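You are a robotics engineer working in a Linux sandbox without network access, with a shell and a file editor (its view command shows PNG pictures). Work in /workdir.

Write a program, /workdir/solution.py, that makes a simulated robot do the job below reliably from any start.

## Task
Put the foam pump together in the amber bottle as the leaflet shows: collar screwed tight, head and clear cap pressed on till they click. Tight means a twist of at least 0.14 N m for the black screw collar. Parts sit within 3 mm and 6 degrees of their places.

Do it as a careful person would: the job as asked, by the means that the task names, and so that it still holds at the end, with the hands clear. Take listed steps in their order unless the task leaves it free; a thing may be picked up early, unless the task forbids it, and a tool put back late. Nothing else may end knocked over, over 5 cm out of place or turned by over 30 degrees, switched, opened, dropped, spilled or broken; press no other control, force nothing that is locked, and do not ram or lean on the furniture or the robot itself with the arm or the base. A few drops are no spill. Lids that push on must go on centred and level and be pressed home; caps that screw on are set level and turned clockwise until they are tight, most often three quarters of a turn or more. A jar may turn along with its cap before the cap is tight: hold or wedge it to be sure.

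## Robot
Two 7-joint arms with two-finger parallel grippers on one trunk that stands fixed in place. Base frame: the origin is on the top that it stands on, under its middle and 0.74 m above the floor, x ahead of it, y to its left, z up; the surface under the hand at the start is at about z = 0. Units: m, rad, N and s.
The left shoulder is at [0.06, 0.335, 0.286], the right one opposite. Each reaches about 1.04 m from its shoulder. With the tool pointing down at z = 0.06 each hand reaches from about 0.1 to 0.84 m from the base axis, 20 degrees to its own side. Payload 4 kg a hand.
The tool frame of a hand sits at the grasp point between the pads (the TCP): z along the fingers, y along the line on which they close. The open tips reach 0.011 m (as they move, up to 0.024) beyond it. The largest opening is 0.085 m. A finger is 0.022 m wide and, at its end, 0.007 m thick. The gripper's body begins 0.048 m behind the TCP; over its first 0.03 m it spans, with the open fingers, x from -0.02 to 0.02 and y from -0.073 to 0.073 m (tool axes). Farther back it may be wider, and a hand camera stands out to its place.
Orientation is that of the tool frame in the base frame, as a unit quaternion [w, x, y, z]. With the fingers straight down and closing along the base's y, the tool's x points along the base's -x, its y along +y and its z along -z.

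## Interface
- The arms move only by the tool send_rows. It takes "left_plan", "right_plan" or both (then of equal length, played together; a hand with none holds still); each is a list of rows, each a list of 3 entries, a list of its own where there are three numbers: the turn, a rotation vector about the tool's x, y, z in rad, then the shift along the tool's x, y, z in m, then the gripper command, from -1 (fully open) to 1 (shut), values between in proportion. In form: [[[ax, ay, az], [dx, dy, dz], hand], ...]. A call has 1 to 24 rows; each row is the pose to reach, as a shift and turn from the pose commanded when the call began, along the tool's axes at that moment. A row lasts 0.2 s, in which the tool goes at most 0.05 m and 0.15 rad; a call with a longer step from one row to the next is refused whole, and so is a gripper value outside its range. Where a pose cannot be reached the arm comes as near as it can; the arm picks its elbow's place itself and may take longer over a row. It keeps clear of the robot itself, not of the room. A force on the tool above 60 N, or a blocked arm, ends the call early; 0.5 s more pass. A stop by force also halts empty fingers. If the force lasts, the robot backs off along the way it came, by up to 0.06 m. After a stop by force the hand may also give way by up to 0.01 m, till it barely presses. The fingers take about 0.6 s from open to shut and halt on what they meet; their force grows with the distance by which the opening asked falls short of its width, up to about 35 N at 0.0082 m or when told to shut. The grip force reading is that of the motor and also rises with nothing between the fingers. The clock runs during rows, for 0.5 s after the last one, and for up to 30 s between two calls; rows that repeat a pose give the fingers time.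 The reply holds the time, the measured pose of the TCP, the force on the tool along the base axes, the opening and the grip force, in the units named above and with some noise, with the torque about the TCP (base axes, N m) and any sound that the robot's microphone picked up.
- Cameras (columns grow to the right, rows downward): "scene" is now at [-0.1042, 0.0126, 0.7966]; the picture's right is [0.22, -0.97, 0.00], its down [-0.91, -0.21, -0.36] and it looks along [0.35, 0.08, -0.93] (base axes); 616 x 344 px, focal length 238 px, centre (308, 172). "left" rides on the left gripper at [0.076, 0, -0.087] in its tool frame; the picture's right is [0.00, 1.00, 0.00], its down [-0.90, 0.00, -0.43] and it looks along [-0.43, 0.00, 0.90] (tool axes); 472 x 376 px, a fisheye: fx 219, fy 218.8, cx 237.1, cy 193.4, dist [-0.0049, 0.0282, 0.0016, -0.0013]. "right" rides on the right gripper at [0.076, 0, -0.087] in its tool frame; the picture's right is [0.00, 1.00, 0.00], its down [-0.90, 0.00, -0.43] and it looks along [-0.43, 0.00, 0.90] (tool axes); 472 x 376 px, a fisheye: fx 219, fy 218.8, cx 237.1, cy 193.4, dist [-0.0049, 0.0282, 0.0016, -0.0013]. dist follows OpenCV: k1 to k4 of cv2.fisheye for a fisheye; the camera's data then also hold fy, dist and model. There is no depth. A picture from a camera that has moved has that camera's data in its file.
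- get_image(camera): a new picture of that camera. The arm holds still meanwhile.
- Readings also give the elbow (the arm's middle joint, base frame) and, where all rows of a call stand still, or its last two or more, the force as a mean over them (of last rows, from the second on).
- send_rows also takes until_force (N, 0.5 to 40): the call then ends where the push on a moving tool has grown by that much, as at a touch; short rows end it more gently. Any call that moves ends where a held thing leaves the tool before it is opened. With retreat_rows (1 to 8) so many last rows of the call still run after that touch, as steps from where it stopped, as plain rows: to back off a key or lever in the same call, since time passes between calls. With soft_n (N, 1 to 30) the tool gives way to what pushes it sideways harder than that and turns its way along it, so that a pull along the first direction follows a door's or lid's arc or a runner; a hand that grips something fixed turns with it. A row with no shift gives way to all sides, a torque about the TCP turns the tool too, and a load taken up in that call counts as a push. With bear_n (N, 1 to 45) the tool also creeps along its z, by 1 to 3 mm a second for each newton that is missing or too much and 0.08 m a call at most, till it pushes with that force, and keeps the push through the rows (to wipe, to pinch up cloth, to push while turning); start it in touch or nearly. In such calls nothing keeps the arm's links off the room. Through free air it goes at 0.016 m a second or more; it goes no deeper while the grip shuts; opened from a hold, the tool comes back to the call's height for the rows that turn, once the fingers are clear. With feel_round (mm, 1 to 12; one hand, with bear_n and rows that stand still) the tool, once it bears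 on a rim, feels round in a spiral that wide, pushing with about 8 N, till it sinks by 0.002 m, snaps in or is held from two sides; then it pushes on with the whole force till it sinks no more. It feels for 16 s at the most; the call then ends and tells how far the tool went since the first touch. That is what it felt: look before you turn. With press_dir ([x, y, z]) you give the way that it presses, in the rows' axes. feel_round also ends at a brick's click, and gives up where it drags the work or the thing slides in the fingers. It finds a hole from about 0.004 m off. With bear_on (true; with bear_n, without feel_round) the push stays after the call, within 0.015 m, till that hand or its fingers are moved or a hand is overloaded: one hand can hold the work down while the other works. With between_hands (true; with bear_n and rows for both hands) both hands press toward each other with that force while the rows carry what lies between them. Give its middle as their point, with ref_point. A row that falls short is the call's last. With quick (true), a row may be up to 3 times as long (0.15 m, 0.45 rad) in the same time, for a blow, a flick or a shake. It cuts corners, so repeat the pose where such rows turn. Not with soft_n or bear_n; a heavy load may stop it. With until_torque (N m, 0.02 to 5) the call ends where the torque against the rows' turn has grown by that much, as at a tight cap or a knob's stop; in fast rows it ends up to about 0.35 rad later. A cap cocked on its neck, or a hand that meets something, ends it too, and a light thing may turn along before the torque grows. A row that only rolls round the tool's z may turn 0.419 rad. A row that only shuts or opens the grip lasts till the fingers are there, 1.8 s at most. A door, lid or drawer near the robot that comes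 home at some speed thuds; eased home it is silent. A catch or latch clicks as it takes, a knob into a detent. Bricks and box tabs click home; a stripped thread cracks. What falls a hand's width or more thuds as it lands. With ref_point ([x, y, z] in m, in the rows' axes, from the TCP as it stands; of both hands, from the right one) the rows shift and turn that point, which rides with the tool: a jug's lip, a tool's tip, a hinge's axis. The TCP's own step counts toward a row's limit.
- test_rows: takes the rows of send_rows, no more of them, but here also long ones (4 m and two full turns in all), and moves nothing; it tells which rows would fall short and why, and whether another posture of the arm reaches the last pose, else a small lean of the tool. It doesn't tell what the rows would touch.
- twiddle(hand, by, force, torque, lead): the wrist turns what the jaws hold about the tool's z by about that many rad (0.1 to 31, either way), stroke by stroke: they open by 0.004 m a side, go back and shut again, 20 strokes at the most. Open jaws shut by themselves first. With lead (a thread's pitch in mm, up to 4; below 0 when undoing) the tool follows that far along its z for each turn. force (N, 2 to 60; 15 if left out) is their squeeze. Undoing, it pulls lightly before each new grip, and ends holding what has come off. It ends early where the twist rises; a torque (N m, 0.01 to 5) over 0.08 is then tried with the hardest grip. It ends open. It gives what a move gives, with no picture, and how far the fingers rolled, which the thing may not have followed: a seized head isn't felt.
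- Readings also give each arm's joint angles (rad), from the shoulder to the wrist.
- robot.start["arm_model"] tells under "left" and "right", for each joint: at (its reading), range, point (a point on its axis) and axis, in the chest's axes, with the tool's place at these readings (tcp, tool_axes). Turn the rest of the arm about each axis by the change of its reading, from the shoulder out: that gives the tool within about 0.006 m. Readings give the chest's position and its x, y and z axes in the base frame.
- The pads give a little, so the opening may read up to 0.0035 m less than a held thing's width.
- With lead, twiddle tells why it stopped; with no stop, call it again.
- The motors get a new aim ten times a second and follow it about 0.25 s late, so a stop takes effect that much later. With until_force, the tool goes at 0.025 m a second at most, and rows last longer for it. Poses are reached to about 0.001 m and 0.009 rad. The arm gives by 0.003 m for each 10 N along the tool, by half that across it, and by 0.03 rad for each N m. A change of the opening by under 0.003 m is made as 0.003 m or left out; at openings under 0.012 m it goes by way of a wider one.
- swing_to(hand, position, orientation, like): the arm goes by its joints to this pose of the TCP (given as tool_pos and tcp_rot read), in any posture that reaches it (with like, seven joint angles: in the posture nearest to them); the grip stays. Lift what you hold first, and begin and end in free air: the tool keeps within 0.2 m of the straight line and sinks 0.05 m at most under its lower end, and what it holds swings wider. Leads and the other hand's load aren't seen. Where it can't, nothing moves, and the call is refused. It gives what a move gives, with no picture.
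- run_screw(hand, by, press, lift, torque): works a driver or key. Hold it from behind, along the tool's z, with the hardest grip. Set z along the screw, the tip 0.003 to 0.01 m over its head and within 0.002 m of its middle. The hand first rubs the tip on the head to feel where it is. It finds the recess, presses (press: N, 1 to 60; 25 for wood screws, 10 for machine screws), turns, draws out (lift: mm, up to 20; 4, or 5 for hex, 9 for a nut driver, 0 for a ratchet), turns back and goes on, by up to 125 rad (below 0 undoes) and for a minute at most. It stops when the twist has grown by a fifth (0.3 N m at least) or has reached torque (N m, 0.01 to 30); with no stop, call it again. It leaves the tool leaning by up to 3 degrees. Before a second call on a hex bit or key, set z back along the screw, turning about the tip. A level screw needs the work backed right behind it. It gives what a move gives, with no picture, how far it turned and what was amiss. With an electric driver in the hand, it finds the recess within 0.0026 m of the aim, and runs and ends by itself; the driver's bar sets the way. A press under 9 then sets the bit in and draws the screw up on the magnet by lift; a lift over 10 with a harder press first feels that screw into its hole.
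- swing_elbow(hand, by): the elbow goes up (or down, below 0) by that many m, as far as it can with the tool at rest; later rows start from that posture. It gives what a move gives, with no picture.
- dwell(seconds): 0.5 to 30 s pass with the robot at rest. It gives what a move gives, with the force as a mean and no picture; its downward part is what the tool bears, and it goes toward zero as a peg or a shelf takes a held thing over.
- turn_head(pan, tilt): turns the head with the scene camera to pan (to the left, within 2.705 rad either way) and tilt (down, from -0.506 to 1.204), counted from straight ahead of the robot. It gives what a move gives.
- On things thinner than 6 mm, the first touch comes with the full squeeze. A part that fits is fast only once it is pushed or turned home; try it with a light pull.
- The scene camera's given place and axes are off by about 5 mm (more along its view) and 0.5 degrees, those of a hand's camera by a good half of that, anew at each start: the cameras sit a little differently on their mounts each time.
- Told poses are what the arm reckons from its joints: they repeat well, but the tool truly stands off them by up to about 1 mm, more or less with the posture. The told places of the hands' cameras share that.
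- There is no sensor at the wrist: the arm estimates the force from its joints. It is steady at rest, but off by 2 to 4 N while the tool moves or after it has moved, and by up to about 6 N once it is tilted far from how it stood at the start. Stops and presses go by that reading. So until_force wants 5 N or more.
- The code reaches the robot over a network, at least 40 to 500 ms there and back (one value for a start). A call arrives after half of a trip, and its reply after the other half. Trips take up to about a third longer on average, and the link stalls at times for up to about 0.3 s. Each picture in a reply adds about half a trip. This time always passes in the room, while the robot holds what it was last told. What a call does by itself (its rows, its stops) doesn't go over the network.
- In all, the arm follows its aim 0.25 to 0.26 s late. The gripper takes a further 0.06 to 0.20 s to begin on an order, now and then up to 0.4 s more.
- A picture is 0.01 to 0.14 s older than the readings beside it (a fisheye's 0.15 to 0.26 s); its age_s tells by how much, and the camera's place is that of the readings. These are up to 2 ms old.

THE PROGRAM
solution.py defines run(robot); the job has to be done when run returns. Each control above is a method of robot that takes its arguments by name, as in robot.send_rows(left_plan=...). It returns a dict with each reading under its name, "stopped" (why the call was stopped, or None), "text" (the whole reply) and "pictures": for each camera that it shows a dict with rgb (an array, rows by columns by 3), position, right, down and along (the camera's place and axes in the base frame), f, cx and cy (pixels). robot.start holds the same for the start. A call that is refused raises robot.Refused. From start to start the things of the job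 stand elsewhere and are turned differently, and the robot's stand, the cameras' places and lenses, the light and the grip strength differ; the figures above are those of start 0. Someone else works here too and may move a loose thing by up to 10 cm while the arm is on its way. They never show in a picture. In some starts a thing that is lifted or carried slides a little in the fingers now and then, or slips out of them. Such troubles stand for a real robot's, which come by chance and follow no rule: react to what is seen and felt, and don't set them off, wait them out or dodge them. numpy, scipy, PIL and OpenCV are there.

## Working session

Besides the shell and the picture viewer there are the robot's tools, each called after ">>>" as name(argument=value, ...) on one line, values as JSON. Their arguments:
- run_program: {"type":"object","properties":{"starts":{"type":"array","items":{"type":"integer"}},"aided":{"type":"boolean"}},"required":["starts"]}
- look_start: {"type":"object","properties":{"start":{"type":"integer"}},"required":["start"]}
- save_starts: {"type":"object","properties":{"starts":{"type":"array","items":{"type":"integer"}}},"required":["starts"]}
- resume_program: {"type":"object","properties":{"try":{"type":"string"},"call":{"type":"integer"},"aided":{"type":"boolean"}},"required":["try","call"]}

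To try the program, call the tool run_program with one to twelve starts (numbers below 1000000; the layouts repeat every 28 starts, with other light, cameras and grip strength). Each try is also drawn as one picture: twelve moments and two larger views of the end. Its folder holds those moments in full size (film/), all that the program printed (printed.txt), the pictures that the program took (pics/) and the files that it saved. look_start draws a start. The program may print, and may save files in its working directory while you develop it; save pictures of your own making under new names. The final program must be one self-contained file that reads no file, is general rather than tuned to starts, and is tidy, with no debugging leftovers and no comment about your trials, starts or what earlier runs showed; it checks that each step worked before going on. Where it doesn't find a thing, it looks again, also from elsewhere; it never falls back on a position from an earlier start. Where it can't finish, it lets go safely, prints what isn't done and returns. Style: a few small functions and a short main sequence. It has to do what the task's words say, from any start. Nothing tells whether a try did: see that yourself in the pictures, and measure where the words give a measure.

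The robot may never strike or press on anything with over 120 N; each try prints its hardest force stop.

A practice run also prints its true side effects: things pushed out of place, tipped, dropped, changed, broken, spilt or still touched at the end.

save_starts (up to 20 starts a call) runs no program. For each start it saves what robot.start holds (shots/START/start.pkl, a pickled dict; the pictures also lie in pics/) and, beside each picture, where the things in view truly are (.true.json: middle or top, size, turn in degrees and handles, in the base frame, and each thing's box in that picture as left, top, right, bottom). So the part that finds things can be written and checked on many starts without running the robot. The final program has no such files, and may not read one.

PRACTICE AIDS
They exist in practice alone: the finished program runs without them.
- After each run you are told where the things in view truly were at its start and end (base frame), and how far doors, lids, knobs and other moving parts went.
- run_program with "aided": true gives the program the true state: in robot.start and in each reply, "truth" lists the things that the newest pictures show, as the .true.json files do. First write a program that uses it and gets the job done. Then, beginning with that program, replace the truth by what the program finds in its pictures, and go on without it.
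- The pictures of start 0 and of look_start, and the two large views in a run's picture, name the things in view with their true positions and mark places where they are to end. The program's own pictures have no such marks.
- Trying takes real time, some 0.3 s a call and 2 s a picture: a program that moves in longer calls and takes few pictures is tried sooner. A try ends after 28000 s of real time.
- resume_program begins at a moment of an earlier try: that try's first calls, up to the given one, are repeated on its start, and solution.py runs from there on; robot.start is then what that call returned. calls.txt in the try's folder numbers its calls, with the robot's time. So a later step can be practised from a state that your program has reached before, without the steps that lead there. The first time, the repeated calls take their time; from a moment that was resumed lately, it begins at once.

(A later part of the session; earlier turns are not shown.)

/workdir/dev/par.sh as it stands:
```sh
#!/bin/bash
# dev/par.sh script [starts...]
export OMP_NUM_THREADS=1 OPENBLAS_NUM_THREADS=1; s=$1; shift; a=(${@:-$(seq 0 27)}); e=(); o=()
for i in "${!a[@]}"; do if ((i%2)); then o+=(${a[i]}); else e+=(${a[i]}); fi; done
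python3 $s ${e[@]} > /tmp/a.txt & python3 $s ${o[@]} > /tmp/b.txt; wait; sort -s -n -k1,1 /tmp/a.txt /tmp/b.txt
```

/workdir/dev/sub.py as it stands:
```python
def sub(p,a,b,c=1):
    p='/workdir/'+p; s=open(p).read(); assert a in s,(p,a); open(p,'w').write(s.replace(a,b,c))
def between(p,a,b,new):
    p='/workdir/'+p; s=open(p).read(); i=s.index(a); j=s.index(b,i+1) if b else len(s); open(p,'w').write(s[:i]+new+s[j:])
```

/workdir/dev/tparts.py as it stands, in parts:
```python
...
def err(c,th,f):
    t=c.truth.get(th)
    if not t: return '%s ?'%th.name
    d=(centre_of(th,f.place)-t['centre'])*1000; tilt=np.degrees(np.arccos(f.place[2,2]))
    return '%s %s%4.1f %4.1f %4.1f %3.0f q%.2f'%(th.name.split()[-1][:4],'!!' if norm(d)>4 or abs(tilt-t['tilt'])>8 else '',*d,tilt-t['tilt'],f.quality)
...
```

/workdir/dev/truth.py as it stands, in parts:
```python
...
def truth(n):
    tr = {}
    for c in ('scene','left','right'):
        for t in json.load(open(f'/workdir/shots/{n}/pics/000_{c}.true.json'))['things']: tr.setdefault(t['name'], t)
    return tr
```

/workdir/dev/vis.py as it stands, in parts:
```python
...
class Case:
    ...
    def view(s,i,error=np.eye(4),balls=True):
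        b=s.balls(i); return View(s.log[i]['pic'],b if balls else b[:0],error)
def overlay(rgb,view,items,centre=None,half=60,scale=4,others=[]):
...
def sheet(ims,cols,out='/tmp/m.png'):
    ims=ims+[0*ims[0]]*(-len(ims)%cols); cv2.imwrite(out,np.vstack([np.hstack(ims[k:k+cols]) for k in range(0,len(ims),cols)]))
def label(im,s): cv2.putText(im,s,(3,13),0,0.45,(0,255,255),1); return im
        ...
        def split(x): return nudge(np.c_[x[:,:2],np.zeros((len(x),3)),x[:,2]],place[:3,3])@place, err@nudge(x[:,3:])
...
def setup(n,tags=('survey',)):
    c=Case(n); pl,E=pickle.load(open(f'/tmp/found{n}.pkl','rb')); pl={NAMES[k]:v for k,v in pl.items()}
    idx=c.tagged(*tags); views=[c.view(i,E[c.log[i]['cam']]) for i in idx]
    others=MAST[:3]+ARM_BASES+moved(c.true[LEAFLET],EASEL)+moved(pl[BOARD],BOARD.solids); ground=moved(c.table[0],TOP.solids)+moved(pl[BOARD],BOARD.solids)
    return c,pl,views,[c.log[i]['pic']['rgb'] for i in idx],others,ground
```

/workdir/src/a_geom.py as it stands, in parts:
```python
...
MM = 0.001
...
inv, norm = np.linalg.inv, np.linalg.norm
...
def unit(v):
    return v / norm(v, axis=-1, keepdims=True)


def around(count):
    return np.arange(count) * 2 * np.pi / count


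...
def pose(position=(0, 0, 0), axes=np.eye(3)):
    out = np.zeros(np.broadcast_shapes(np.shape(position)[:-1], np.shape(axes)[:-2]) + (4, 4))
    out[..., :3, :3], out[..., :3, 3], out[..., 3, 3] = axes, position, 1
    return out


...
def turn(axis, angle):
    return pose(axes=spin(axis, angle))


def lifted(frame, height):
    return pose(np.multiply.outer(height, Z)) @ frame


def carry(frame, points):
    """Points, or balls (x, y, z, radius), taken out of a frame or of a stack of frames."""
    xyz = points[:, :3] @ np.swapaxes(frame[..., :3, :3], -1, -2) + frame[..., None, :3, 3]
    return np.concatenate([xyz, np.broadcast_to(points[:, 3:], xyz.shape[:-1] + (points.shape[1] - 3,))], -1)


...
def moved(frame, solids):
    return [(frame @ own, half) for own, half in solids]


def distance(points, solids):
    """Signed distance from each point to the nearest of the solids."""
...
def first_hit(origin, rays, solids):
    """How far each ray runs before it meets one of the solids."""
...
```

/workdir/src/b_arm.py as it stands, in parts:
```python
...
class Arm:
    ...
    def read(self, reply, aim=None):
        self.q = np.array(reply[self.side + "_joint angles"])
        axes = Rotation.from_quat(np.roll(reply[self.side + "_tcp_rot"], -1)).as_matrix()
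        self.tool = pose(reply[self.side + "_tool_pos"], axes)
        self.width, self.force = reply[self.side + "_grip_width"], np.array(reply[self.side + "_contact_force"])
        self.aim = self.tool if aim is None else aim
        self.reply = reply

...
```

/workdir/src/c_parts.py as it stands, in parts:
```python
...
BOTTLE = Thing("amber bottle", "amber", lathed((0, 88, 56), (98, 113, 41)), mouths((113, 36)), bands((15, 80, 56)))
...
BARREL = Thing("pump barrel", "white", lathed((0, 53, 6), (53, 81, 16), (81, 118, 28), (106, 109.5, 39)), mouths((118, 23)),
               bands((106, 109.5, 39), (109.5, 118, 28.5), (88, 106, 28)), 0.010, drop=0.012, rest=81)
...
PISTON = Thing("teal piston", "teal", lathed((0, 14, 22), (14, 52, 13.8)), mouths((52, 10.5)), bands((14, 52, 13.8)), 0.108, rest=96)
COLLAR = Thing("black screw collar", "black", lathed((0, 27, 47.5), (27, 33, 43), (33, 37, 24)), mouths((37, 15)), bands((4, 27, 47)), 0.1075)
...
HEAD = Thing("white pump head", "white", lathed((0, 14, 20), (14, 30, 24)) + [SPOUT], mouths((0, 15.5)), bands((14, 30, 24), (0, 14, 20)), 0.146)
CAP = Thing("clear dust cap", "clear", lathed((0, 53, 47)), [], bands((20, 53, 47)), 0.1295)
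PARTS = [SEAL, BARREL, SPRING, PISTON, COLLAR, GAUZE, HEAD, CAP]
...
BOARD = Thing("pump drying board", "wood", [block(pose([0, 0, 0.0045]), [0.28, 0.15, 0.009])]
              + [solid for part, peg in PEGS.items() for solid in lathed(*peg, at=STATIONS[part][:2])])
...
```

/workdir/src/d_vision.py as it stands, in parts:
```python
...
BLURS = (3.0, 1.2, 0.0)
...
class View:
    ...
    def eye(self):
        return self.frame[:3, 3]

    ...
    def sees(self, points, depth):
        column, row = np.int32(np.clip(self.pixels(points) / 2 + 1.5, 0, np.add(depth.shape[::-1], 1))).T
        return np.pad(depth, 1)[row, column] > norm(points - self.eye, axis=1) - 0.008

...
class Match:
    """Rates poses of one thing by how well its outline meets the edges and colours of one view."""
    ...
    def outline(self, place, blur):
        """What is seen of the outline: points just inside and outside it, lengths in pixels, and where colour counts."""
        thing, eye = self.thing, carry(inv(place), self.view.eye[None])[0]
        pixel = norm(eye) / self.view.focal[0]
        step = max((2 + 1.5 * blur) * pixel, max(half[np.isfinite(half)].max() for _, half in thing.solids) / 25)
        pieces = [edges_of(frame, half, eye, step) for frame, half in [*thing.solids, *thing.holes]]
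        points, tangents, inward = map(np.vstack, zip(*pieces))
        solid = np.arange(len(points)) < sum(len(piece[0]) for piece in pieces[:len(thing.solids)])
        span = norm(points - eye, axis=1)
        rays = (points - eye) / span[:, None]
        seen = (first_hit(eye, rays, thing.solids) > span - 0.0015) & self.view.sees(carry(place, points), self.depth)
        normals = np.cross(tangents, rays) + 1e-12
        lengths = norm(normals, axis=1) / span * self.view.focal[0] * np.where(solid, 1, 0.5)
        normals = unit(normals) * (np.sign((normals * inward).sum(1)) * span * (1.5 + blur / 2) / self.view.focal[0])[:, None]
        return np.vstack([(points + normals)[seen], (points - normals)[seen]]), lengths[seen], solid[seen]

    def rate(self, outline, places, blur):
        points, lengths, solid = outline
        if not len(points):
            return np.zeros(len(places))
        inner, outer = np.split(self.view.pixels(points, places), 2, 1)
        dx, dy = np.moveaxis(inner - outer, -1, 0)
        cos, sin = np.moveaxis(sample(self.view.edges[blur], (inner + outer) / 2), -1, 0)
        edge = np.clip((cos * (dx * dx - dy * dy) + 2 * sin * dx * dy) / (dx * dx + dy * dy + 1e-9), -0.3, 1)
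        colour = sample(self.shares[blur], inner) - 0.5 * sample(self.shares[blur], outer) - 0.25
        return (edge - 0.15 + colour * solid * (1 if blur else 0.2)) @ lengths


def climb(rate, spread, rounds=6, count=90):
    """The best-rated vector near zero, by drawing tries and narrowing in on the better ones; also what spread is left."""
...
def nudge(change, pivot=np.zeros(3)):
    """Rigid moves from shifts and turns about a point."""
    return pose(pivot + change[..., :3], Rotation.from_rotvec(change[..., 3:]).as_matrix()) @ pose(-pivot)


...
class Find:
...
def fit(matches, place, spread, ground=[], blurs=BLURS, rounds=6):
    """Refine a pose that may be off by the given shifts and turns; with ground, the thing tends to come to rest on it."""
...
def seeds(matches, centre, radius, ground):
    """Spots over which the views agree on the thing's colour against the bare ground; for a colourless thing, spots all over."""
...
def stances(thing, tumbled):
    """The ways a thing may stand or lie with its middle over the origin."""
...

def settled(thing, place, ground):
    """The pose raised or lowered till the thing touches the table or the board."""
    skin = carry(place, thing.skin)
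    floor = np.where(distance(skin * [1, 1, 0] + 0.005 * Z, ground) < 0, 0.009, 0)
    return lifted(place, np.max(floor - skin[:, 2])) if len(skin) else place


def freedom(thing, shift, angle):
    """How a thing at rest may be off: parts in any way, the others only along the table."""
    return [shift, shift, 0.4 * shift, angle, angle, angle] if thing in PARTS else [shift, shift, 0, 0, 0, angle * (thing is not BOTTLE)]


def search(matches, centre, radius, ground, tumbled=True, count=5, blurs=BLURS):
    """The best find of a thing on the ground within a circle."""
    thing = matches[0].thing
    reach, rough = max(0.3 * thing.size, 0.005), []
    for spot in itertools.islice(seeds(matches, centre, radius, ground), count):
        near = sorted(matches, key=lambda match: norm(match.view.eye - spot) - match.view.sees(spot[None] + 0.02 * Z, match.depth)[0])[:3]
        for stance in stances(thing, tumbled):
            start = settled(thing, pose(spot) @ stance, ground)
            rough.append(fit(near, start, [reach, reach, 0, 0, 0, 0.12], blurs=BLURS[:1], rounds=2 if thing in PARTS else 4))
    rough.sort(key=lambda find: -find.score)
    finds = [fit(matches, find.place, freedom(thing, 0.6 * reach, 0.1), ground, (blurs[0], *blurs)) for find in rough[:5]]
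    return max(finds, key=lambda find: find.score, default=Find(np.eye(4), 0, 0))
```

View /tmp/m.png

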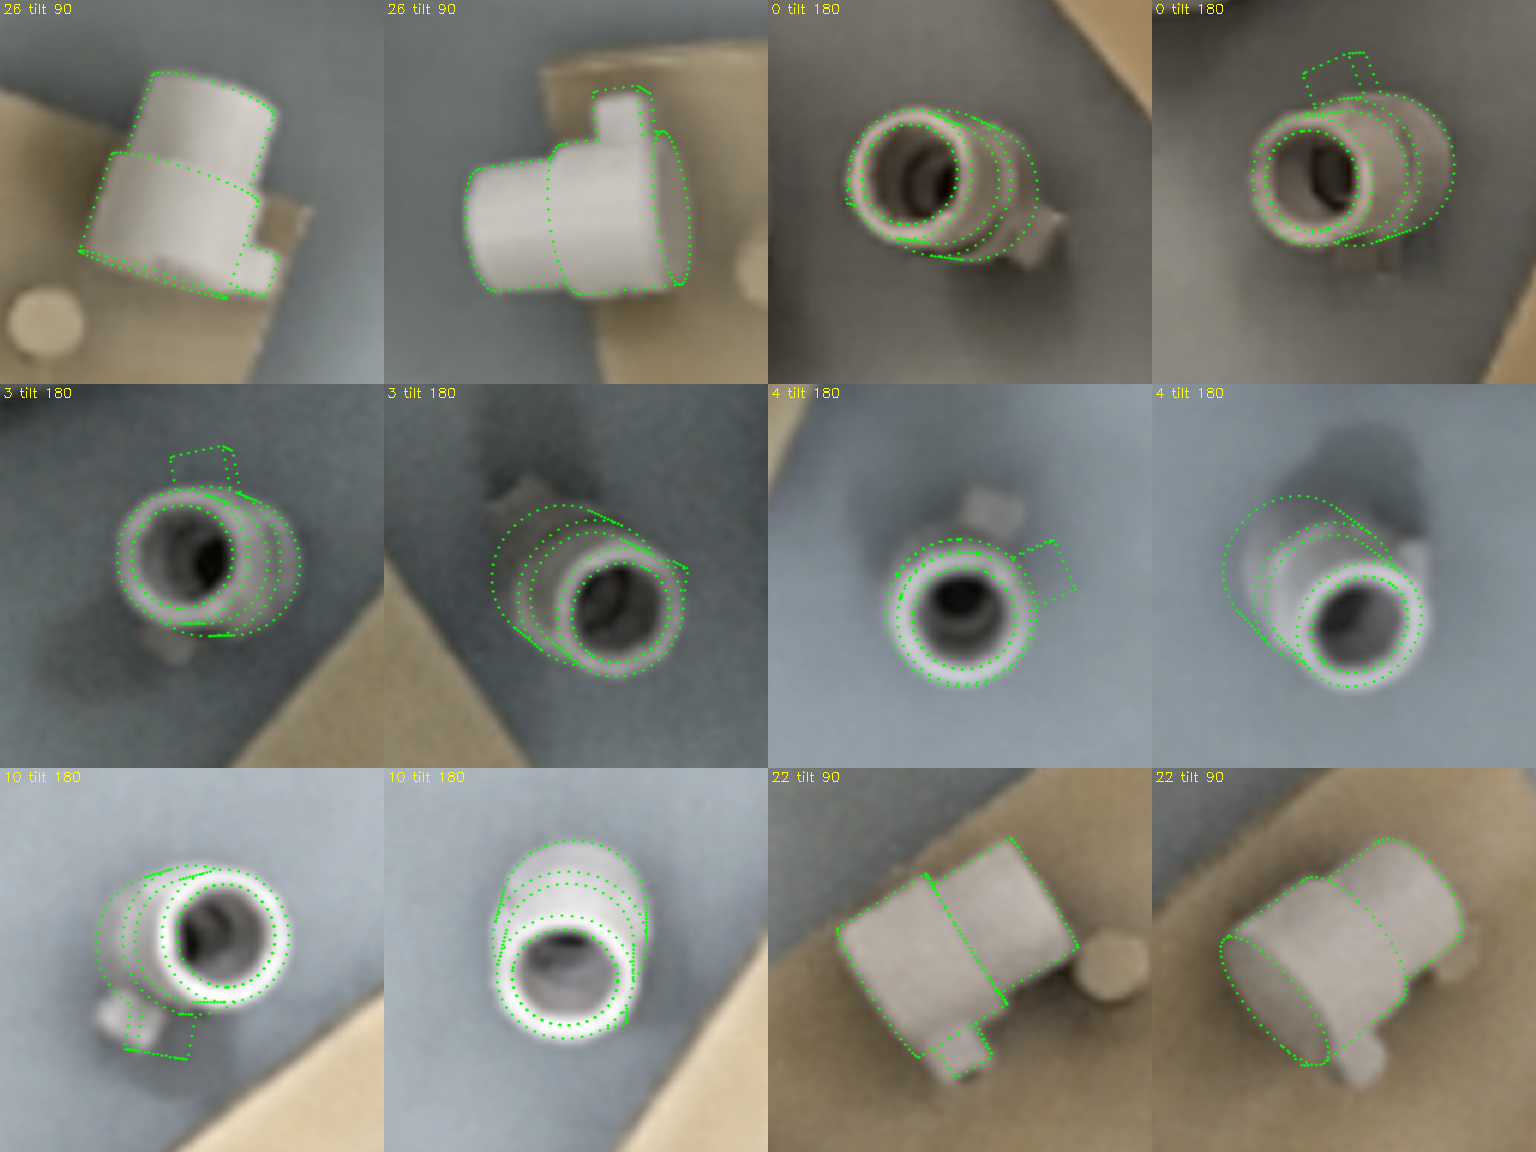

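```bash
cd /workdir; cat > dev/t.py <<'E'
import sys; sys.path.insert(0,'dev')
from sub import *
between('src/d_vision.py','def settled(','def freedom(','''def settled(thing, place, ground, tip=0.0):
    """The pose raised or lowered, and tipped by about so much if need be, till the thing rests on the table or the board."""
    def rested(changes):
        places = nudge(changes, carry(place, thing.middle[None])[0]) @ place
        skin = carry(places, thing.skin)
        return lifted(places, np.max(np.where(distance(skin * [1, 1, 0] + 0.005 * Z, ground[:2]) < 0, 0.009, 0) - skin[..., 2], 1))
    change = climb(lambda changes: -carry(rested(changes), thing.middle[None])[:, 0, 2], np.array([0, 0, 0, tip, tip, 0]), 3 * bool(tip))
    return rested(change[None])[0] if thing in PARTS else place


''')
between('src/d_vision.py','def search(',None,'''def best_finds(finds, count):
    return sorted(finds, key=lambda find: -find.score)[:count]


def search(matches, centre, radius, ground, tumbled=True, count=5, blurs=BLURS):
    """The best find of a thing on the ground within a circle."""
    thing, rough = matches[0].thing, []
    reach, coarse = max(0.3 * thing.size, 0.005), BLURS[thing in PARTS and thing is not CAP]
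    for spot in itertools.islice(seeds(matches, centre, radius, ground), count):
        near = sorted(matches, key=lambda match: norm(match.view.eye - spot) - match.view.sees(spot[None] + 0.02 * Z, match.depth)[0])[:3]
        rough += [fit(near, settled(thing, pose(spot) @ stance, ground), [reach, reach, 0, 0, 0, 0.12], blurs=[coarse], rounds=3 if thing in PARTS else 4)
                  for stance in stances(thing, tumbled)]
    finds = best_finds([fit(matches, settled(thing, find.place, ground, 0.15), freedom(thing, 0.6 * reach, 0.1), ground, (coarse, blurs[1]))
                        for find in best_finds(rough, 8)], 2) or [Find(np.eye(4), 0, 0)]
    if thing is HEAD:
        finds = best_finds([fit(matches, finds[0].place @ turn(Z, roll), freedom(thing, MM, 0.05), ground, BLURS[1:2], 3) for roll in around(24)], 2)
    return best_finds([fit(matches, find.place, freedom(thing, 0.3 * reach, 0.05), ground, blurs[1:]) for find in finds], 1)[0]
''')
sub('dev/tparts.py','np.arccos(f.place[2,2])','np.arccos(np.clip(f.place[2,2],-1,1))')
E
python3 dev/t.py; time dev/par.sh dev/tparts.py  | cut -d'|' -f1,3- | sed 's/board [0-9/]* //'
```

```text
 0 | coll  0.4 -0.6 -0.5   3 q0.25 | pist  0.4 -1.2  0.0   0 q0.25 | barr -0.1 -0.1  0.9   0 q0.20 | head  0.7 -0.2  0.3  -1 q0.10 | cap  0.4 -0.7 -0.5   1 q0.18 16
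 1 | coll  0.0  0.3 -0.5   1 q0.26 | pist -0.2  0.4  0.0   0 q0.30 | barr  0.9 -0.6  0.0   0 q0.28 | head !!-0.3  4.2  4.1  90 q0.06 | cap -0.0  0.4 -0.5   1 q0.28 16
 2 | coll  0.3  0.4 -2.1   4 q0.25 | pist -0.1 -0.1  0.0   0 q0.29 | barr  0.6  0.5 -0.1  -0 q0.26 | head !!-7.7 -1.1 -3.3  87 q0.09 | cap !! 2.8 -0.8 -10.2  -4 q0.06 15
 3 | coll  0.6 -0.9 -0.5   0 q0.25 | pist -0.1 -0.7  0.0   0 q0.32 | barr  0.3 -0.1  0.3   0 q0.27 | head !!-4.1 -4.5  0.9  -4 q0.14 | cap -0.2 -0.9 -0.5   1 q0.24 16
 4 | coll  0.4  0.2 -0.5   1 q0.33 | pist  1.0  0.8  0.0   0 q0.34 | barr !! 2.3  1.3 -4.8   2 q0.34 | head  0.4 -0.4  0.4  -2 q0.12 | cap -0.1 -0.0 -0.5   0 q0.27 15
 5 | coll -0.7  1.4 -0.5  -3 q0.25 | pist -0.5  0.5  0.8  -1 q0.30 | barr -0.8 -0.9  0.0   2 q0.27 | head !! 1.0  3.3  4.1  89 q0.02 | cap -0.7  2.4 -0.5   4 q0.24 15
 6 | coll  0.5 -0.6 -0.5   0 q0.24 | pist  0.6 -0.9  0.0   0 q0.30 | barr  1.0  0.1  0.7  -0 q0.25 | head !! 1.5 -4.1 -11.8  89 q0.03 | cap  0.9 -0.0 -0.5   0 q0.23 17
 7 | coll  0.4 -0.5 -0.5   1 q0.27 | pist  0.1 -0.7  0.0   0 q0.36 | barr  0.3 -0.8 -0.1   0 q0.22 | head !! 1.5 -4.6 -4.0  90 q0.10 | cap !! 6.3 -0.9 -5.5 -17 q0.14 17
 8 | coll  0.5  0.1 -0.5   0 q0.25 | pist  0.1 -0.2  0.6  -0 q0.36 | barr  0.4 -1.8 -3.4   3 q0.25 | head !! 2.4  0.7  6.6  73 q0.07 | cap -0.4  0.1 -0.5   1 q0.24 15
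 9 | coll -0.3  0.4 -0.5   4 q0.27 | pist  0.4  0.4  0.0   0 q0.30 | barr  0.7 -0.2  0.1   0 q0.36 | head !! 3.3 -3.5  7.8  70 q0.09 | cap -0.2  1.9 -0.5   4 q0.28 16
10 | coll  0.5  0.8 -0.5   3 q0.29 | pist  0.8 -0.1  0.0   0 q0.35 | barr  2.6 -0.9  0.0   2 q0.26 | head  0.2  0.5  0.3  -2 q0.09 | cap  1.7  0.2 -0.5   3 q0.20 12
11 | coll  0.2 -0.3 -0.5   1 q0.25 | pist !!-1.2 -1.5 -6.4   2 q0.13 | barr -0.5  1.5 -0.0   4 q0.29 | head !!-4.4  0.8  5.6  80 q0.06 | cap -1.5 -0.1 -0.5   3 q0.17 17
12 | coll  0.5  1.0 -0.5   1 q0.23 | pist -0.5  1.0  0.0   0 q0.30 | barr -0.6  0.4  0.0   1 q0.37 | head  0.0  0.1 -1.1  -7 q0.22 | cap  0.8  1.3 -0.5   1 q0.23 14
13 | coll  0.1  1.5 -0.5   0 q0.27 | pist  0.2  1.5  0.0   0 q0.38 | barr -0.5  0.8 -1.0  -1 q0.30 | head !! 3.6  0.5 -6.9  92 q0.06 | cap  0.3  1.2 -0.5   1 q0.24 16
14 | coll  0.7 -0.5 -0.4   0 q0.28 | pist  0.5 -0.6  0.1   0 q0.32 | barr  2.1 -0.2  0.0   2 q0.21 | head !!-2.6 -5.5 -5.9  90 q0.04 | cap  0.7  0.0 -0.5   1 q0.24 14
15 | coll -0.1 -1.2 -0.5   0 q0.26 | pist  0.3 -0.3  0.0   0 q0.34 | barr -1.2 -1.3  1.3   2 q0.31 | head !! 0.4 -5.7  4.0  90 q0.07 | cap -0.8  0.1 -0.5   0 q0.22 15
16 | coll  0.5 -0.3 -0.4   0 q0.22 | pist -0.2 -0.3  0.0   0 q0.30 | barr -0.1  0.8  0.0   4 q0.20 | head -0.3  0.3 -0.1  -2 q0.19 | cap !! 2.4  1.3 -10.3  -3 q0.05 15
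17 | coll  0.0  0.3  0.1  -1 q0.26 | pist -0.7  0.4  0.6  -0 q0.37 | barr  1.3 -0.2  1.9   1 q0.22 | head !! 1.9  2.4 -4.0  92 q0.06 | cap  0.0  0.7 -0.5   1 q0.29 16
18 | coll -1.0 -0.7 -0.4   0 q0.26 | pist -1.3 -1.5 -0.4  -1 q0.36 | barr -2.2 -2.0 -0.0   4 q0.28 | head !!-1.4  2.9  4.9   0 q0.16 | cap -0.5 -2.2 -0.5   4 q0.26 15
19 | coll  1.4  0.0 -0.5   1 q0.30 | pist  1.7 -0.8  0.6  -1 q0.38 | barr  0.7 -1.4  0.0   1 q0.30 | head !!-3.5 -0.1 -5.7  63 q0.06 | cap  1.3 -0.1 -0.5   0 q0.26 15
20 | coll  0.2 -0.4 -0.5   2 q0.26 | pist -0.1 -1.2  0.0   0 q0.30 | barr !! 1.8 -2.2 -4.4   7 q0.22 | head !! 0.8 -4.3  5.3  85 q0.04 | cap -0.3 -0.5 -0.5   1 q0.27 15
21 | coll -0.2  0.1 -0.4   0 q0.27 | pist -0.3 -0.2  0.7  -1 q0.34 | barr  0.7  0.3  0.6  -0 q0.21 | head !! 3.7  2.1  3.7  -0 q0.13 | cap  0.3  0.3 -0.5   0 q0.29 15
22 | coll  0.9 -0.6  0.0  -1 q0.27 | pist  0.5 -0.3  0.0   0 q0.38 | barr  0.6 -0.9  0.1   0 q0.31 | head  0.0 -0.0  0.4  -0 q0.23 | cap !!-4.6 -2.0 -9.2  -7 q0.13 17
23 | coll -1.2  0.7 -0.5   0 q0.22 | pist -1.2  1.0 -3.5   1 q0.28 | barr -0.6  2.0  0.0   2 q0.26 | head !!-2.0 -2.8  4.1  90 q0.06 | cap  1.0  0.5 -0.5   1 q0.20 15
24 | coll  0.1  0.9 -0.5   1 q0.24 | pist  0.2  0.6  0.1   0 q0.29 | barr -0.6  1.8  0.0   2 q0.32 | head !!-3.4  1.8 -3.6  68 q0.08 | cap  0.7  1.2 -0.5   2 q0.27 16
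25 | coll  0.2 -0.2 -0.5   1 q0.28 | pist  0.5 -0.4  0.0   0 q0.31 | barr -1.1  0.1  0.4  -0 q0.27 | head !! 0.3 -6.0 -3.1  88 q0.11 | cap -0.3 -0.1 -0.5   1 q0.28 15
26 | coll  1.2 -0.2 -0.5   1 q0.30 | pist  1.3 -0.3  0.0   0 q0.37 | barr  0.8  0.5  1.8   1 q0.34 | head !! 0.6  1.7  6.6  50 q0.05 | cap  0.3 -0.0 -0.5   1 q0.27 16
27 | coll  0.2 -0.8 -0.5   1 q0.22 | pist !! 1.8  0.5 -4.1  -0 q0.35 | barr -1.0 -1.7  0.0   2 q0.23 | head -0.0 -1.6 -1.1  -1 q0.23 | cap  0.0 -1.6 -0.5   3 q0.20 14
real	3m37.084s
user	7m4.377s
sys	0m0.614s
```

```bash
cd /workdir; cat > dev/t.py <<'E'
exec(open('/workdir/dev/tparts.py').read().split("if __name__")[0])
for n in map(int,sys.argv[1:]):
    c,pl,views,rgbs,others,ground=setup(n)
    for th in (BOTTLE,COLLAR,PISTON,BARREL): others=others+moved(pl[th],th.solids)
    t=c.truth[HEAD]; print(n,t['centre'],t['tilt'])
    matches=[Match(HEAD,v,others) for v in views]; thing=HEAD
    for spot in itertools.islice(seeds(matches,pl[BOARD][:3,3],.33,ground),2):
        near = sorted(matches, key=lambda match: norm(match.view.eye - spot) - match.view.sees(spot[None] + 0.02 * Z, match.depth)[0])[:3]
        rough=[fit(near, settled(thing, pose(spot) @ stance, ground), [.005, .005, 0, 0, 0, 0.12], blurs=[1.2], rounds=3) for stance in stances(thing,True)]
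        print('  seed',spot,[(round(f.score),round(f.length),err(c,HEAD,f)) for f in best_finds(rough,3)])
E
python3 dev/t.py 1 2 5 6 7
```

```text
1 [0.122, -0.169, 0.02] 90
  seed [ 0.119 -0.168  0.   ] [(308, 650, 'head !!-1.1  4.1  4.0  90 q0.46'), (302, 651, 'head !!-6.2  1.7  4.0  90 q0.45'), (290, 650, 'head !!-1.9  2.3  4.0  90 q0.43')]
  seed [ 0.134 -0.168  0.   ] [(310, 643, 'head !!-1.0  4.5  4.0  90 q0.47'), (281, 650, 'head !!-1.7  1.9  4.0  90 q0.42'), (275, 645, 'head !!-5.5  2.1  4.0  90 q0.41')]
2 [0.099, -0.246, 0.011] 90
  seed [ 0.098 -0.243  0.   ] [(253, 418, 'head -0.7  0.3 -0.3   0 q0.58'), (245, 576, 'head !!-3.0  5.7  4.0  90 q0.41'), (242, 417, 'head -1.0 -0.0 -0.3   0 q0.55')]
  seed [ 0.086 -0.252  0.   ] [(207, 592, 'head !!-2.7  6.0  4.0  90 q0.34'), (203, 582, 'head !!-3.5  2.9  4.0  90 q0.34'), (199, 444, 'head -0.4 -0.7 -0.3   0 q0.43')]
5 [0.258, -0.421, 0.02] 90
  seed [ 0.258 -0.42   0.   ] [(245, 636, 'head !!-1.1  2.1  4.0  90 q0.37'), (230, 648, 'head !!-1.2  2.1  4.0  90 q0.34'), (229, 622, 'head !!-5.6  2.7  4.0  90 q0.36')]
  seed [ 0.243 -0.42   0.   ] [(234, 631, 'head !!-0.8  1.7  4.0  90 q0.36'), (224, 647, 'head !!-0.0  2.3  4.0  90 q0.34'), (223, 616, 'head !!-1.5  1.6  4.0  90 q0.35')]
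6 [0.028, -0.206, 0.011] 90
  seed [ 0.033 -0.206  0.   ] [(266, 625, 'head !! 3.6 -1.2  4.0  90 q0.41'), (240, 616, 'head !! 2.3 -1.7  4.0  90 q0.38'), (235, 430, 'head  0.1 -0.3 -0.3   0 q0.52')]
  seed [ 0.042 -0.194  0.   ] [(267, 631, 'head !! 3.4 -0.8  4.0  90 q0.41'), (227, 417, 'head -0.4 -0.2 -0.3   0 q0.52'), (201, 618, 'head !! 0.1 -0.8  4.0  90 q0.31')]
7 [0.029, -0.195, 0.011] 90
  seed [ 0.029 -0.199  0.   ] [(219, 536, 'head !! 3.1 -1.7  4.0  90 q0.39'), (194, 530, 'head !!-0.3 -5.1  4.0  90 q0.35'), (191, 360, 'head -0.1 -0.6 -0.3   0 q0.50')]
  seed [ 0.044 -0.196  0.   ] [(189, 553, 'head !! 6.2 -2.2  4.0  90 q0.33'), (187, 534, 'head !!-0.5 -5.7  4.0  90 q0.34'), (185, 491, 'head !!-3.4 -3.4  4.0  90 q0.36')]
```

```bash
cd /workdir; cat > dev/t2.py <<'E'
import sys; sys.path.insert(0,'dev')
from sub import *
sub('src/d_vision.py','''        return np.vstack([(points + normals)[seen], (points - normals)[seen]]), lengths[seen], solid[seen]
''','''        inner, outer = (points + normals)[seen], (points - normals)[seen]
        return np.vstack([inner, outer]), lengths[seen], first_hit(eye, unit(outer - eye), thing.solids) > 8
''')
sub('src/d_vision.py','''        points, lengths, solid = outline''','''        points, lengths, border = outline''')
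sub('src/d_vision.py','colour * solid *','colour * border *')
sub('src/d_vision.py','lengths in pixels, and where colour counts','lengths in pixels, and which of it is outer border')
E
python3 dev/t2.py; python3 dev/t.py 1 2 5 6 7;  time dev/par.sh dev/tparts.py  | cut -d'|' -f1,3- | sed 's/board [0-9/]* //'
```

```text
1 [0.122, -0.169, 0.02] 90
  seed [ 0.119 -0.168  0.   ] [(280, 650, 'head !!-1.1  3.9  4.0  90 q0.42'), (264, 651, 'head !!-6.0  1.7  4.0  90 q0.39'), (262, 650, 'head !!-1.8  2.1  4.0  90 q0.39')]
  seed [ 0.134 -0.168  0.   ] [(271, 643, 'head !!-1.1  4.5  4.0  90 q0.41'), (254, 650, 'head !!-1.6  2.0  4.0  90 q0.38'), (243, 645, 'head !!-5.3  2.1  4.0  90 q0.36')]
2 [0.099, -0.246, 0.011] 90
  seed [ 0.098 -0.243  0.   ] [(225, 418, 'head -0.7  0.2 -0.3   0 q0.51'), (194, 576, 'head !!-2.6  5.4  4.0  90 q0.33'), (193, 417, 'head -0.9  0.3 -0.3   0 q0.44')]
  seed [ 0.086 -0.252  0.   ] [(168, 444, 'head -0.8 -0.2 -0.3   0 q0.36'), (167, 582, 'head !!-3.3  2.8  4.0  90 q0.28'), (166, 592, 'head !!-2.3  4.8  4.0  90 q0.27')]
5 [0.258, -0.421, 0.02] 90
  seed [ 0.258 -0.42   0.   ] [(193, 636, 'head !!-0.4  2.1  4.0  90 q0.29'), (185, 648, 'head !!-1.2  2.1  4.0  90 q0.28'), (180, 448, 'head -0.5 -0.5 -0.3   0 q0.39')]
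  seed [ 0.243 -0.42   0.   ] [(190, 631, 'head !!-0.4  2.1  4.0  90 q0.29'), (178, 647, 'head !!-0.9  1.5  4.0  90 q0.27'), (168, 607, 'head !!-5.6  2.5  4.0  90 q0.27')]
6 [0.028, -0.206, 0.011] 90
  seed [ 0.033 -0.206  0.   ] [(235, 625, 'head !! 3.0 -1.0  4.0  90 q0.36'), (220, 430, 'head  0.1 -0.3 -0.3   0 q0.49'), (206, 430, 'head  1.2 -0.6 -0.3   0 q0.46')]
  seed [ 0.042 -0.194  0.   ] [(234, 631, 'head !! 3.3 -1.1  4.0  90 q0.36'), (177, 618, 'head !! 0.7 -3.0  4.0  90 q0.28'), (165, 375, 'head !! 5.4  0.5  4.0 -90 q0.42')]
7 [0.029, -0.195, 0.011] 90
  seed [ 0.029 -0.199  0.   ] [(202, 536, 'head !! 3.0 -1.5  4.0  90 q0.36'), (176, 473, 'head !!-2.7 -2.1  4.0  90 q0.36'), (176, 530, 'head !!-0.2 -4.9  4.0  90 q0.32')]
  seed [ 0.044 -0.196  0.   ] [(177, 553, 'head !! 4.8 -1.5  4.0  90 q0.31'), (173, 491, 'head !!-2.9 -2.8  4.0  90 q0.34'), (161, 534, 'head !!-0.6 -5.3  4.0  90 q0.29')]
 0 | coll  0.4 -0.6 -0.5   3 q0.22 | pist  0.5 -1.1  0.1   0 q0.24 | barr -0.5 -0.2 -0.5  -1 q0.20 | head  0.7  0.5  0.5  -2 q0.08 | cap  0.4 -0.7 -0.5   1 q0.19 14
 1 | coll -0.0  0.4 -0.5   1 q0.24 | pist -0.2  0.4  0.0   0 q0.29 | barr !! 1.5 -2.1 -2.3   8 q0.20 | head -0.4  0.2 -1.2  -1 q0.22 | cap -0.0  0.4 -0.5   1 q0.28 15
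 2 | coll  0.3  0.5 -2.1   4 q0.23 | pist -0.1 -0.0  0.0   0 q0.27 | barr  0.5  0.6 -0.1  -0 q0.26 | head -0.5 -0.1 -1.2  -1 q0.22 | cap !! 7.5 -1.7 -14.1 -15 q0.04 14
 3 | coll  0.5 -0.8 -0.5   2 q0.23 | pist -0.0 -0.7  0.0   0 q0.31 | barr  0.2 -0.1  0.3   0 q0.26 | head !!-4.7 -4.4  1.0  -5 q0.13 | cap -0.2 -0.9 -0.5   0 q0.24 16
 4 | coll  0.5  0.2 -0.5   2 q0.30 | pist  1.0  0.8  0.0   0 q0.33 | barr !! 2.2  1.1 -4.7   1 q0.34 | head  0.6 -1.3  0.0  -0 q0.10 | cap -0.1 -0.0 -0.5   0 q0.28 15
 5 | coll -1.0  1.1 -1.9   1 q0.23 | pist -0.5  0.4  1.0  -1 q0.30 | barr -1.1 -0.9  0.0   2 q0.25 | head !! 1.1  2.5  4.0  90 q0.01 | cap -0.7  2.4 -0.5   4 q0.24 15
 6 | coll  0.5 -0.6 -0.5   1 q0.21 | pist  0.6 -0.9  0.0   0 q0.29 | barr  1.0  0.1  0.8  -0 q0.24 | head !! 1.8 -4.6 -11.4  88 q0.03 | cap  1.0 -0.0 -0.5   0 q0.23 16
 7 | coll  0.4 -0.5 -0.5   1 q0.23 | pist  0.2 -0.6 -0.0   1 q0.35 | barr  0.4 -0.7 -0.1  -0 q0.21 | head !! 1.5 -3.1 -1.2  67 q0.05 | cap !! 6.3 -0.9 -5.5 -17 q0.15 16
 8 | coll  0.5  0.1 -0.5   0 q0.23 | pist  0.1 -0.3  0.5  -0 q0.35 | barr !! 0.2 -2.8 -5.5   4 q0.21 | head !! 1.2 -3.8  4.6  87 q0.03 | cap -0.4  0.1 -0.5   1 q0.24 15
 9 | coll -0.2  0.5 -0.5   4 q0.24 | pist  0.5  0.4  0.1   0 q0.29 | barr  0.6 -0.1  0.2   0 q0.35 | head !! 4.8 -2.7  5.4  84 q0.04 | cap -0.2  1.9 -0.5   4 q0.28 15
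10 | coll  0.5  0.8 -0.5   3 q0.27 | pist  0.7 -0.1  0.0   0 q0.34 | barr  2.6 -0.8  0.0   2 q0.24 | head  0.8 -0.4  0.0  -0 q0.07 | cap  1.6  0.1 -0.5   3 q0.20 11
11 | coll  0.2 -0.3 -0.5   1 q0.23 | pist !!-1.5 -0.9 -6.1   1 q0.12 | barr -0.4  1.5 -0.1   4 q0.27 | head !! 0.7  0.9  5.8  83 q0.03 | cap -1.5 -0.1 -0.5   3 q0.17 15
12 | coll  0.5  0.9 -0.5   1 q0.20 | pist -0.6  1.1  0.1   0 q0.29 | barr -0.6  0.6  0.0   1 q0.34 | head -0.0  0.1 -1.1  -7 q0.20 | cap  0.9  1.3 -0.5   1 q0.23 14
13 | coll  0.1  1.4 -0.5   1 q0.24 | pist  0.1  1.5  0.0   0 q0.37 | barr -1.0  0.8 -2.1  -2 q0.28 | head !! 3.4  0.7 -7.0  92 q0.05 | cap  0.3  1.3 -0.5   1 q0.24 15
14 | coll  0.7 -0.4 -0.4   0 q0.25 | pist  0.5 -0.6  0.1   0 q0.31 | barr  1.3  0.2  0.0   1 q0.18 | head  0.4 -0.7 -0.5  -0 q0.16 | cap  0.7  0.0 -0.5   1 q0.24 13
15 | coll -0.1 -1.1 -0.5   1 q0.24 | pist  0.4 -0.2  0.0   0 q0.33 | barr -1.2 -1.3  1.5   2 q0.29 | head !! 0.5 -5.8  4.0  90 q0.04 | cap -0.8  0.1 -0.5   0 q0.22 15
16 | coll  0.5 -0.3 -0.4   0 q0.20 | pist -0.2 -0.3  0.0   0 q0.29 | barr -0.4  0.9  0.2   1 q0.19 | head -0.3  0.3 -0.3  -2 q0.18 | cap !!-87.4 69.7  3.6 -15 q-0.00 14
17 | coll -0.0  0.2  0.0  -1 q0.24 | pist -0.7  0.4  0.6  -0 q0.36 | barr  1.3 -0.2  1.8   1 q0.21 | head  1.3  0.2 -0.9   3 q0.12 | cap  0.0  0.7 -0.5   1 q0.29 15
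18 | coll -1.0 -0.6 -0.4   0 q0.23 | pist -1.3 -1.6 -0.4  -1 q0.35 | barr -2.3 -2.0 -0.1   4 q0.27 | head -0.6 -0.9 -0.7  -0 q0.21 | cap -0.6 -2.2 -0.5   4 q0.26 15
19 | coll  1.4  0.0 -0.5   1 q0.27 | pist  1.7 -0.8  0.6  -0 q0.37 | barr  0.8 -1.5  0.0   1 q0.28 | head !! 1.7  0.5 -2.5  86 q0.03 | cap  1.3 -0.2 -0.5   0 q0.26 15
20 | coll  0.2 -0.5 -0.5   2 q0.24 | pist -0.1 -1.2  0.0   0 q0.28 | barr !! 1.3 -2.5 -5.6   6 q0.21 | head !! 0.3 -3.8  5.5  83 q0.02 | cap -0.3 -0.5 -0.5   1 q0.27 15
21 | coll -0.1  0.2 -0.5   1 q0.24 | pist -0.3 -0.2  0.8  -1 q0.34 | barr  0.7  0.3  0.6  -0 q0.21 | head  1.3  1.0 -2.6  -2 q0.16 | cap  0.2  0.3 -0.5   0 q0.29 14
22 | coll  1.0 -0.6  0.0  -1 q0.24 | pist  0.5 -0.3  0.0   0 q0.37 | barr  0.5 -1.9 -0.9   2 q0.29 | head  0.0 -0.1  0.3  -0 q0.22 | cap !!-4.9 -1.9 -9.0  -7 q0.13 16
23 | coll -1.2  0.6 -0.5   0 q0.19 | pist -1.1  0.8 -3.1  -0 q0.28 | barr -0.3  2.0  0.0   2 q0.24 | head !!-1.9 -2.9  4.0  90 q0.04 | cap  0.8  0.4 -0.5   0 q0.20 15
24 | coll  0.1  0.8 -0.5   2 q0.22 | pist  0.2  0.6  0.1   0 q0.27 | barr -0.4  1.6  0.0   1 q0.30 | head -0.4  1.0 -1.2  -0 q0.12 | cap  0.7  1.2 -0.5   2 q0.27 14
25 | coll  0.1 -0.3 -0.5   1 q0.26 | pist  0.5 -0.4  0.0   0 q0.30 | barr -1.1  0.1  0.4  -0 q0.26 | head !! 0.1 -5.9 -2.9  87 q0.10 | cap -0.3 -0.0 -0.5   1 q0.28 15
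26 | coll  1.2 -0.1 -0.5   1 q0.27 | pist  1.2 -0.3  0.0   0 q0.37 | barr  0.8  0.5  1.8   1 q0.33 | head  1.1 -0.9 -1.0   1 q0.19 | cap  0.3 -0.1 -0.5   1 q0.27 15
27 | coll  0.1 -0.8 -0.5   2 q0.20 | pist  1.0 -1.2  0.7  -1 q0.33 | barr -0.3 -1.3  0.0   2 q0.22 | head  0.0 -1.5 -1.1  -1 q0.23 | cap  0.1 -1.5 -0.5   2 q0.20 15
real	3m31.272s
user	6m49.713s
sys	0m0.600s
```

```bash
cd /workdir; cat > dev/t2.py <<'E'
import sys; sys.path.insert(0,'dev')
from sub import *
sub('src/d_vision.py','''blurs=[coarse], rounds=3 if thing in PARTS else 4)''','''blurs=(coarse, blurs[-1]), rounds=3)''')
sub('src/d_vision.py','''ground, (coarse, blurs[1]))''','''ground, (coarse, *blurs[1:]))''')
sub('src/d_vision.py','''ground, BLURS[1:2], 3) for roll''','''ground, BLURS[1:], 2) for roll''')
E
python3 dev/t2.py; cat > dev/t.py <<'E'
exec(open('/workdir/dev/tparts.py').read().split("if __name__")[0])
ims=[]
th=BARREL
for n in map(int,sys.argv[1:]):
    c,pl,views,rgbs,others,ground=setup(n,(th.name,))
    t=c.truth[th]; t0=time.time()
    ms=[Match(th,v,others) for v in views]
    f=fit(ms,pl[th],freedom(th,.004,.08),ground,(1.2,1.2,0),8)
    print(n,err(c,th,f),t['centre'],t['tilt'])
    for v,rgb in zip(views,rgbs):
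      ims+=[label(overlay(rgb,v,[(th,f.place)],t['centre'],80,3,others),f"{n} tilt {t['tilt']}")]
sheet(ims,4)
E
python3 dev/t.py 26 1 4 8 20 0
```

```text
26 barr  1.0  1.1  1.8   1 q0.40 [0.231, -0.189, 0.016] 77
1 barr !! 1.0 -2.2 -8.5  10 q0.22 [0.158, -0.274, 0.012] 81
4 barr -0.9  0.9 -1.2   1 q0.42 [0.472, -0.42, 0.012] 81
8 barr !! 1.8 -1.2 -2.4   8 q0.19 [0.227, -0.263, 0.012] 81
20 barr !! 1.2 -0.4 -2.0   9 q0.21 [0.243, -0.241, 0.012] 81
0 barr  1.7  0.3 -0.5  -1 q0.35 [0.208, -0.236, 0.016] 76
```

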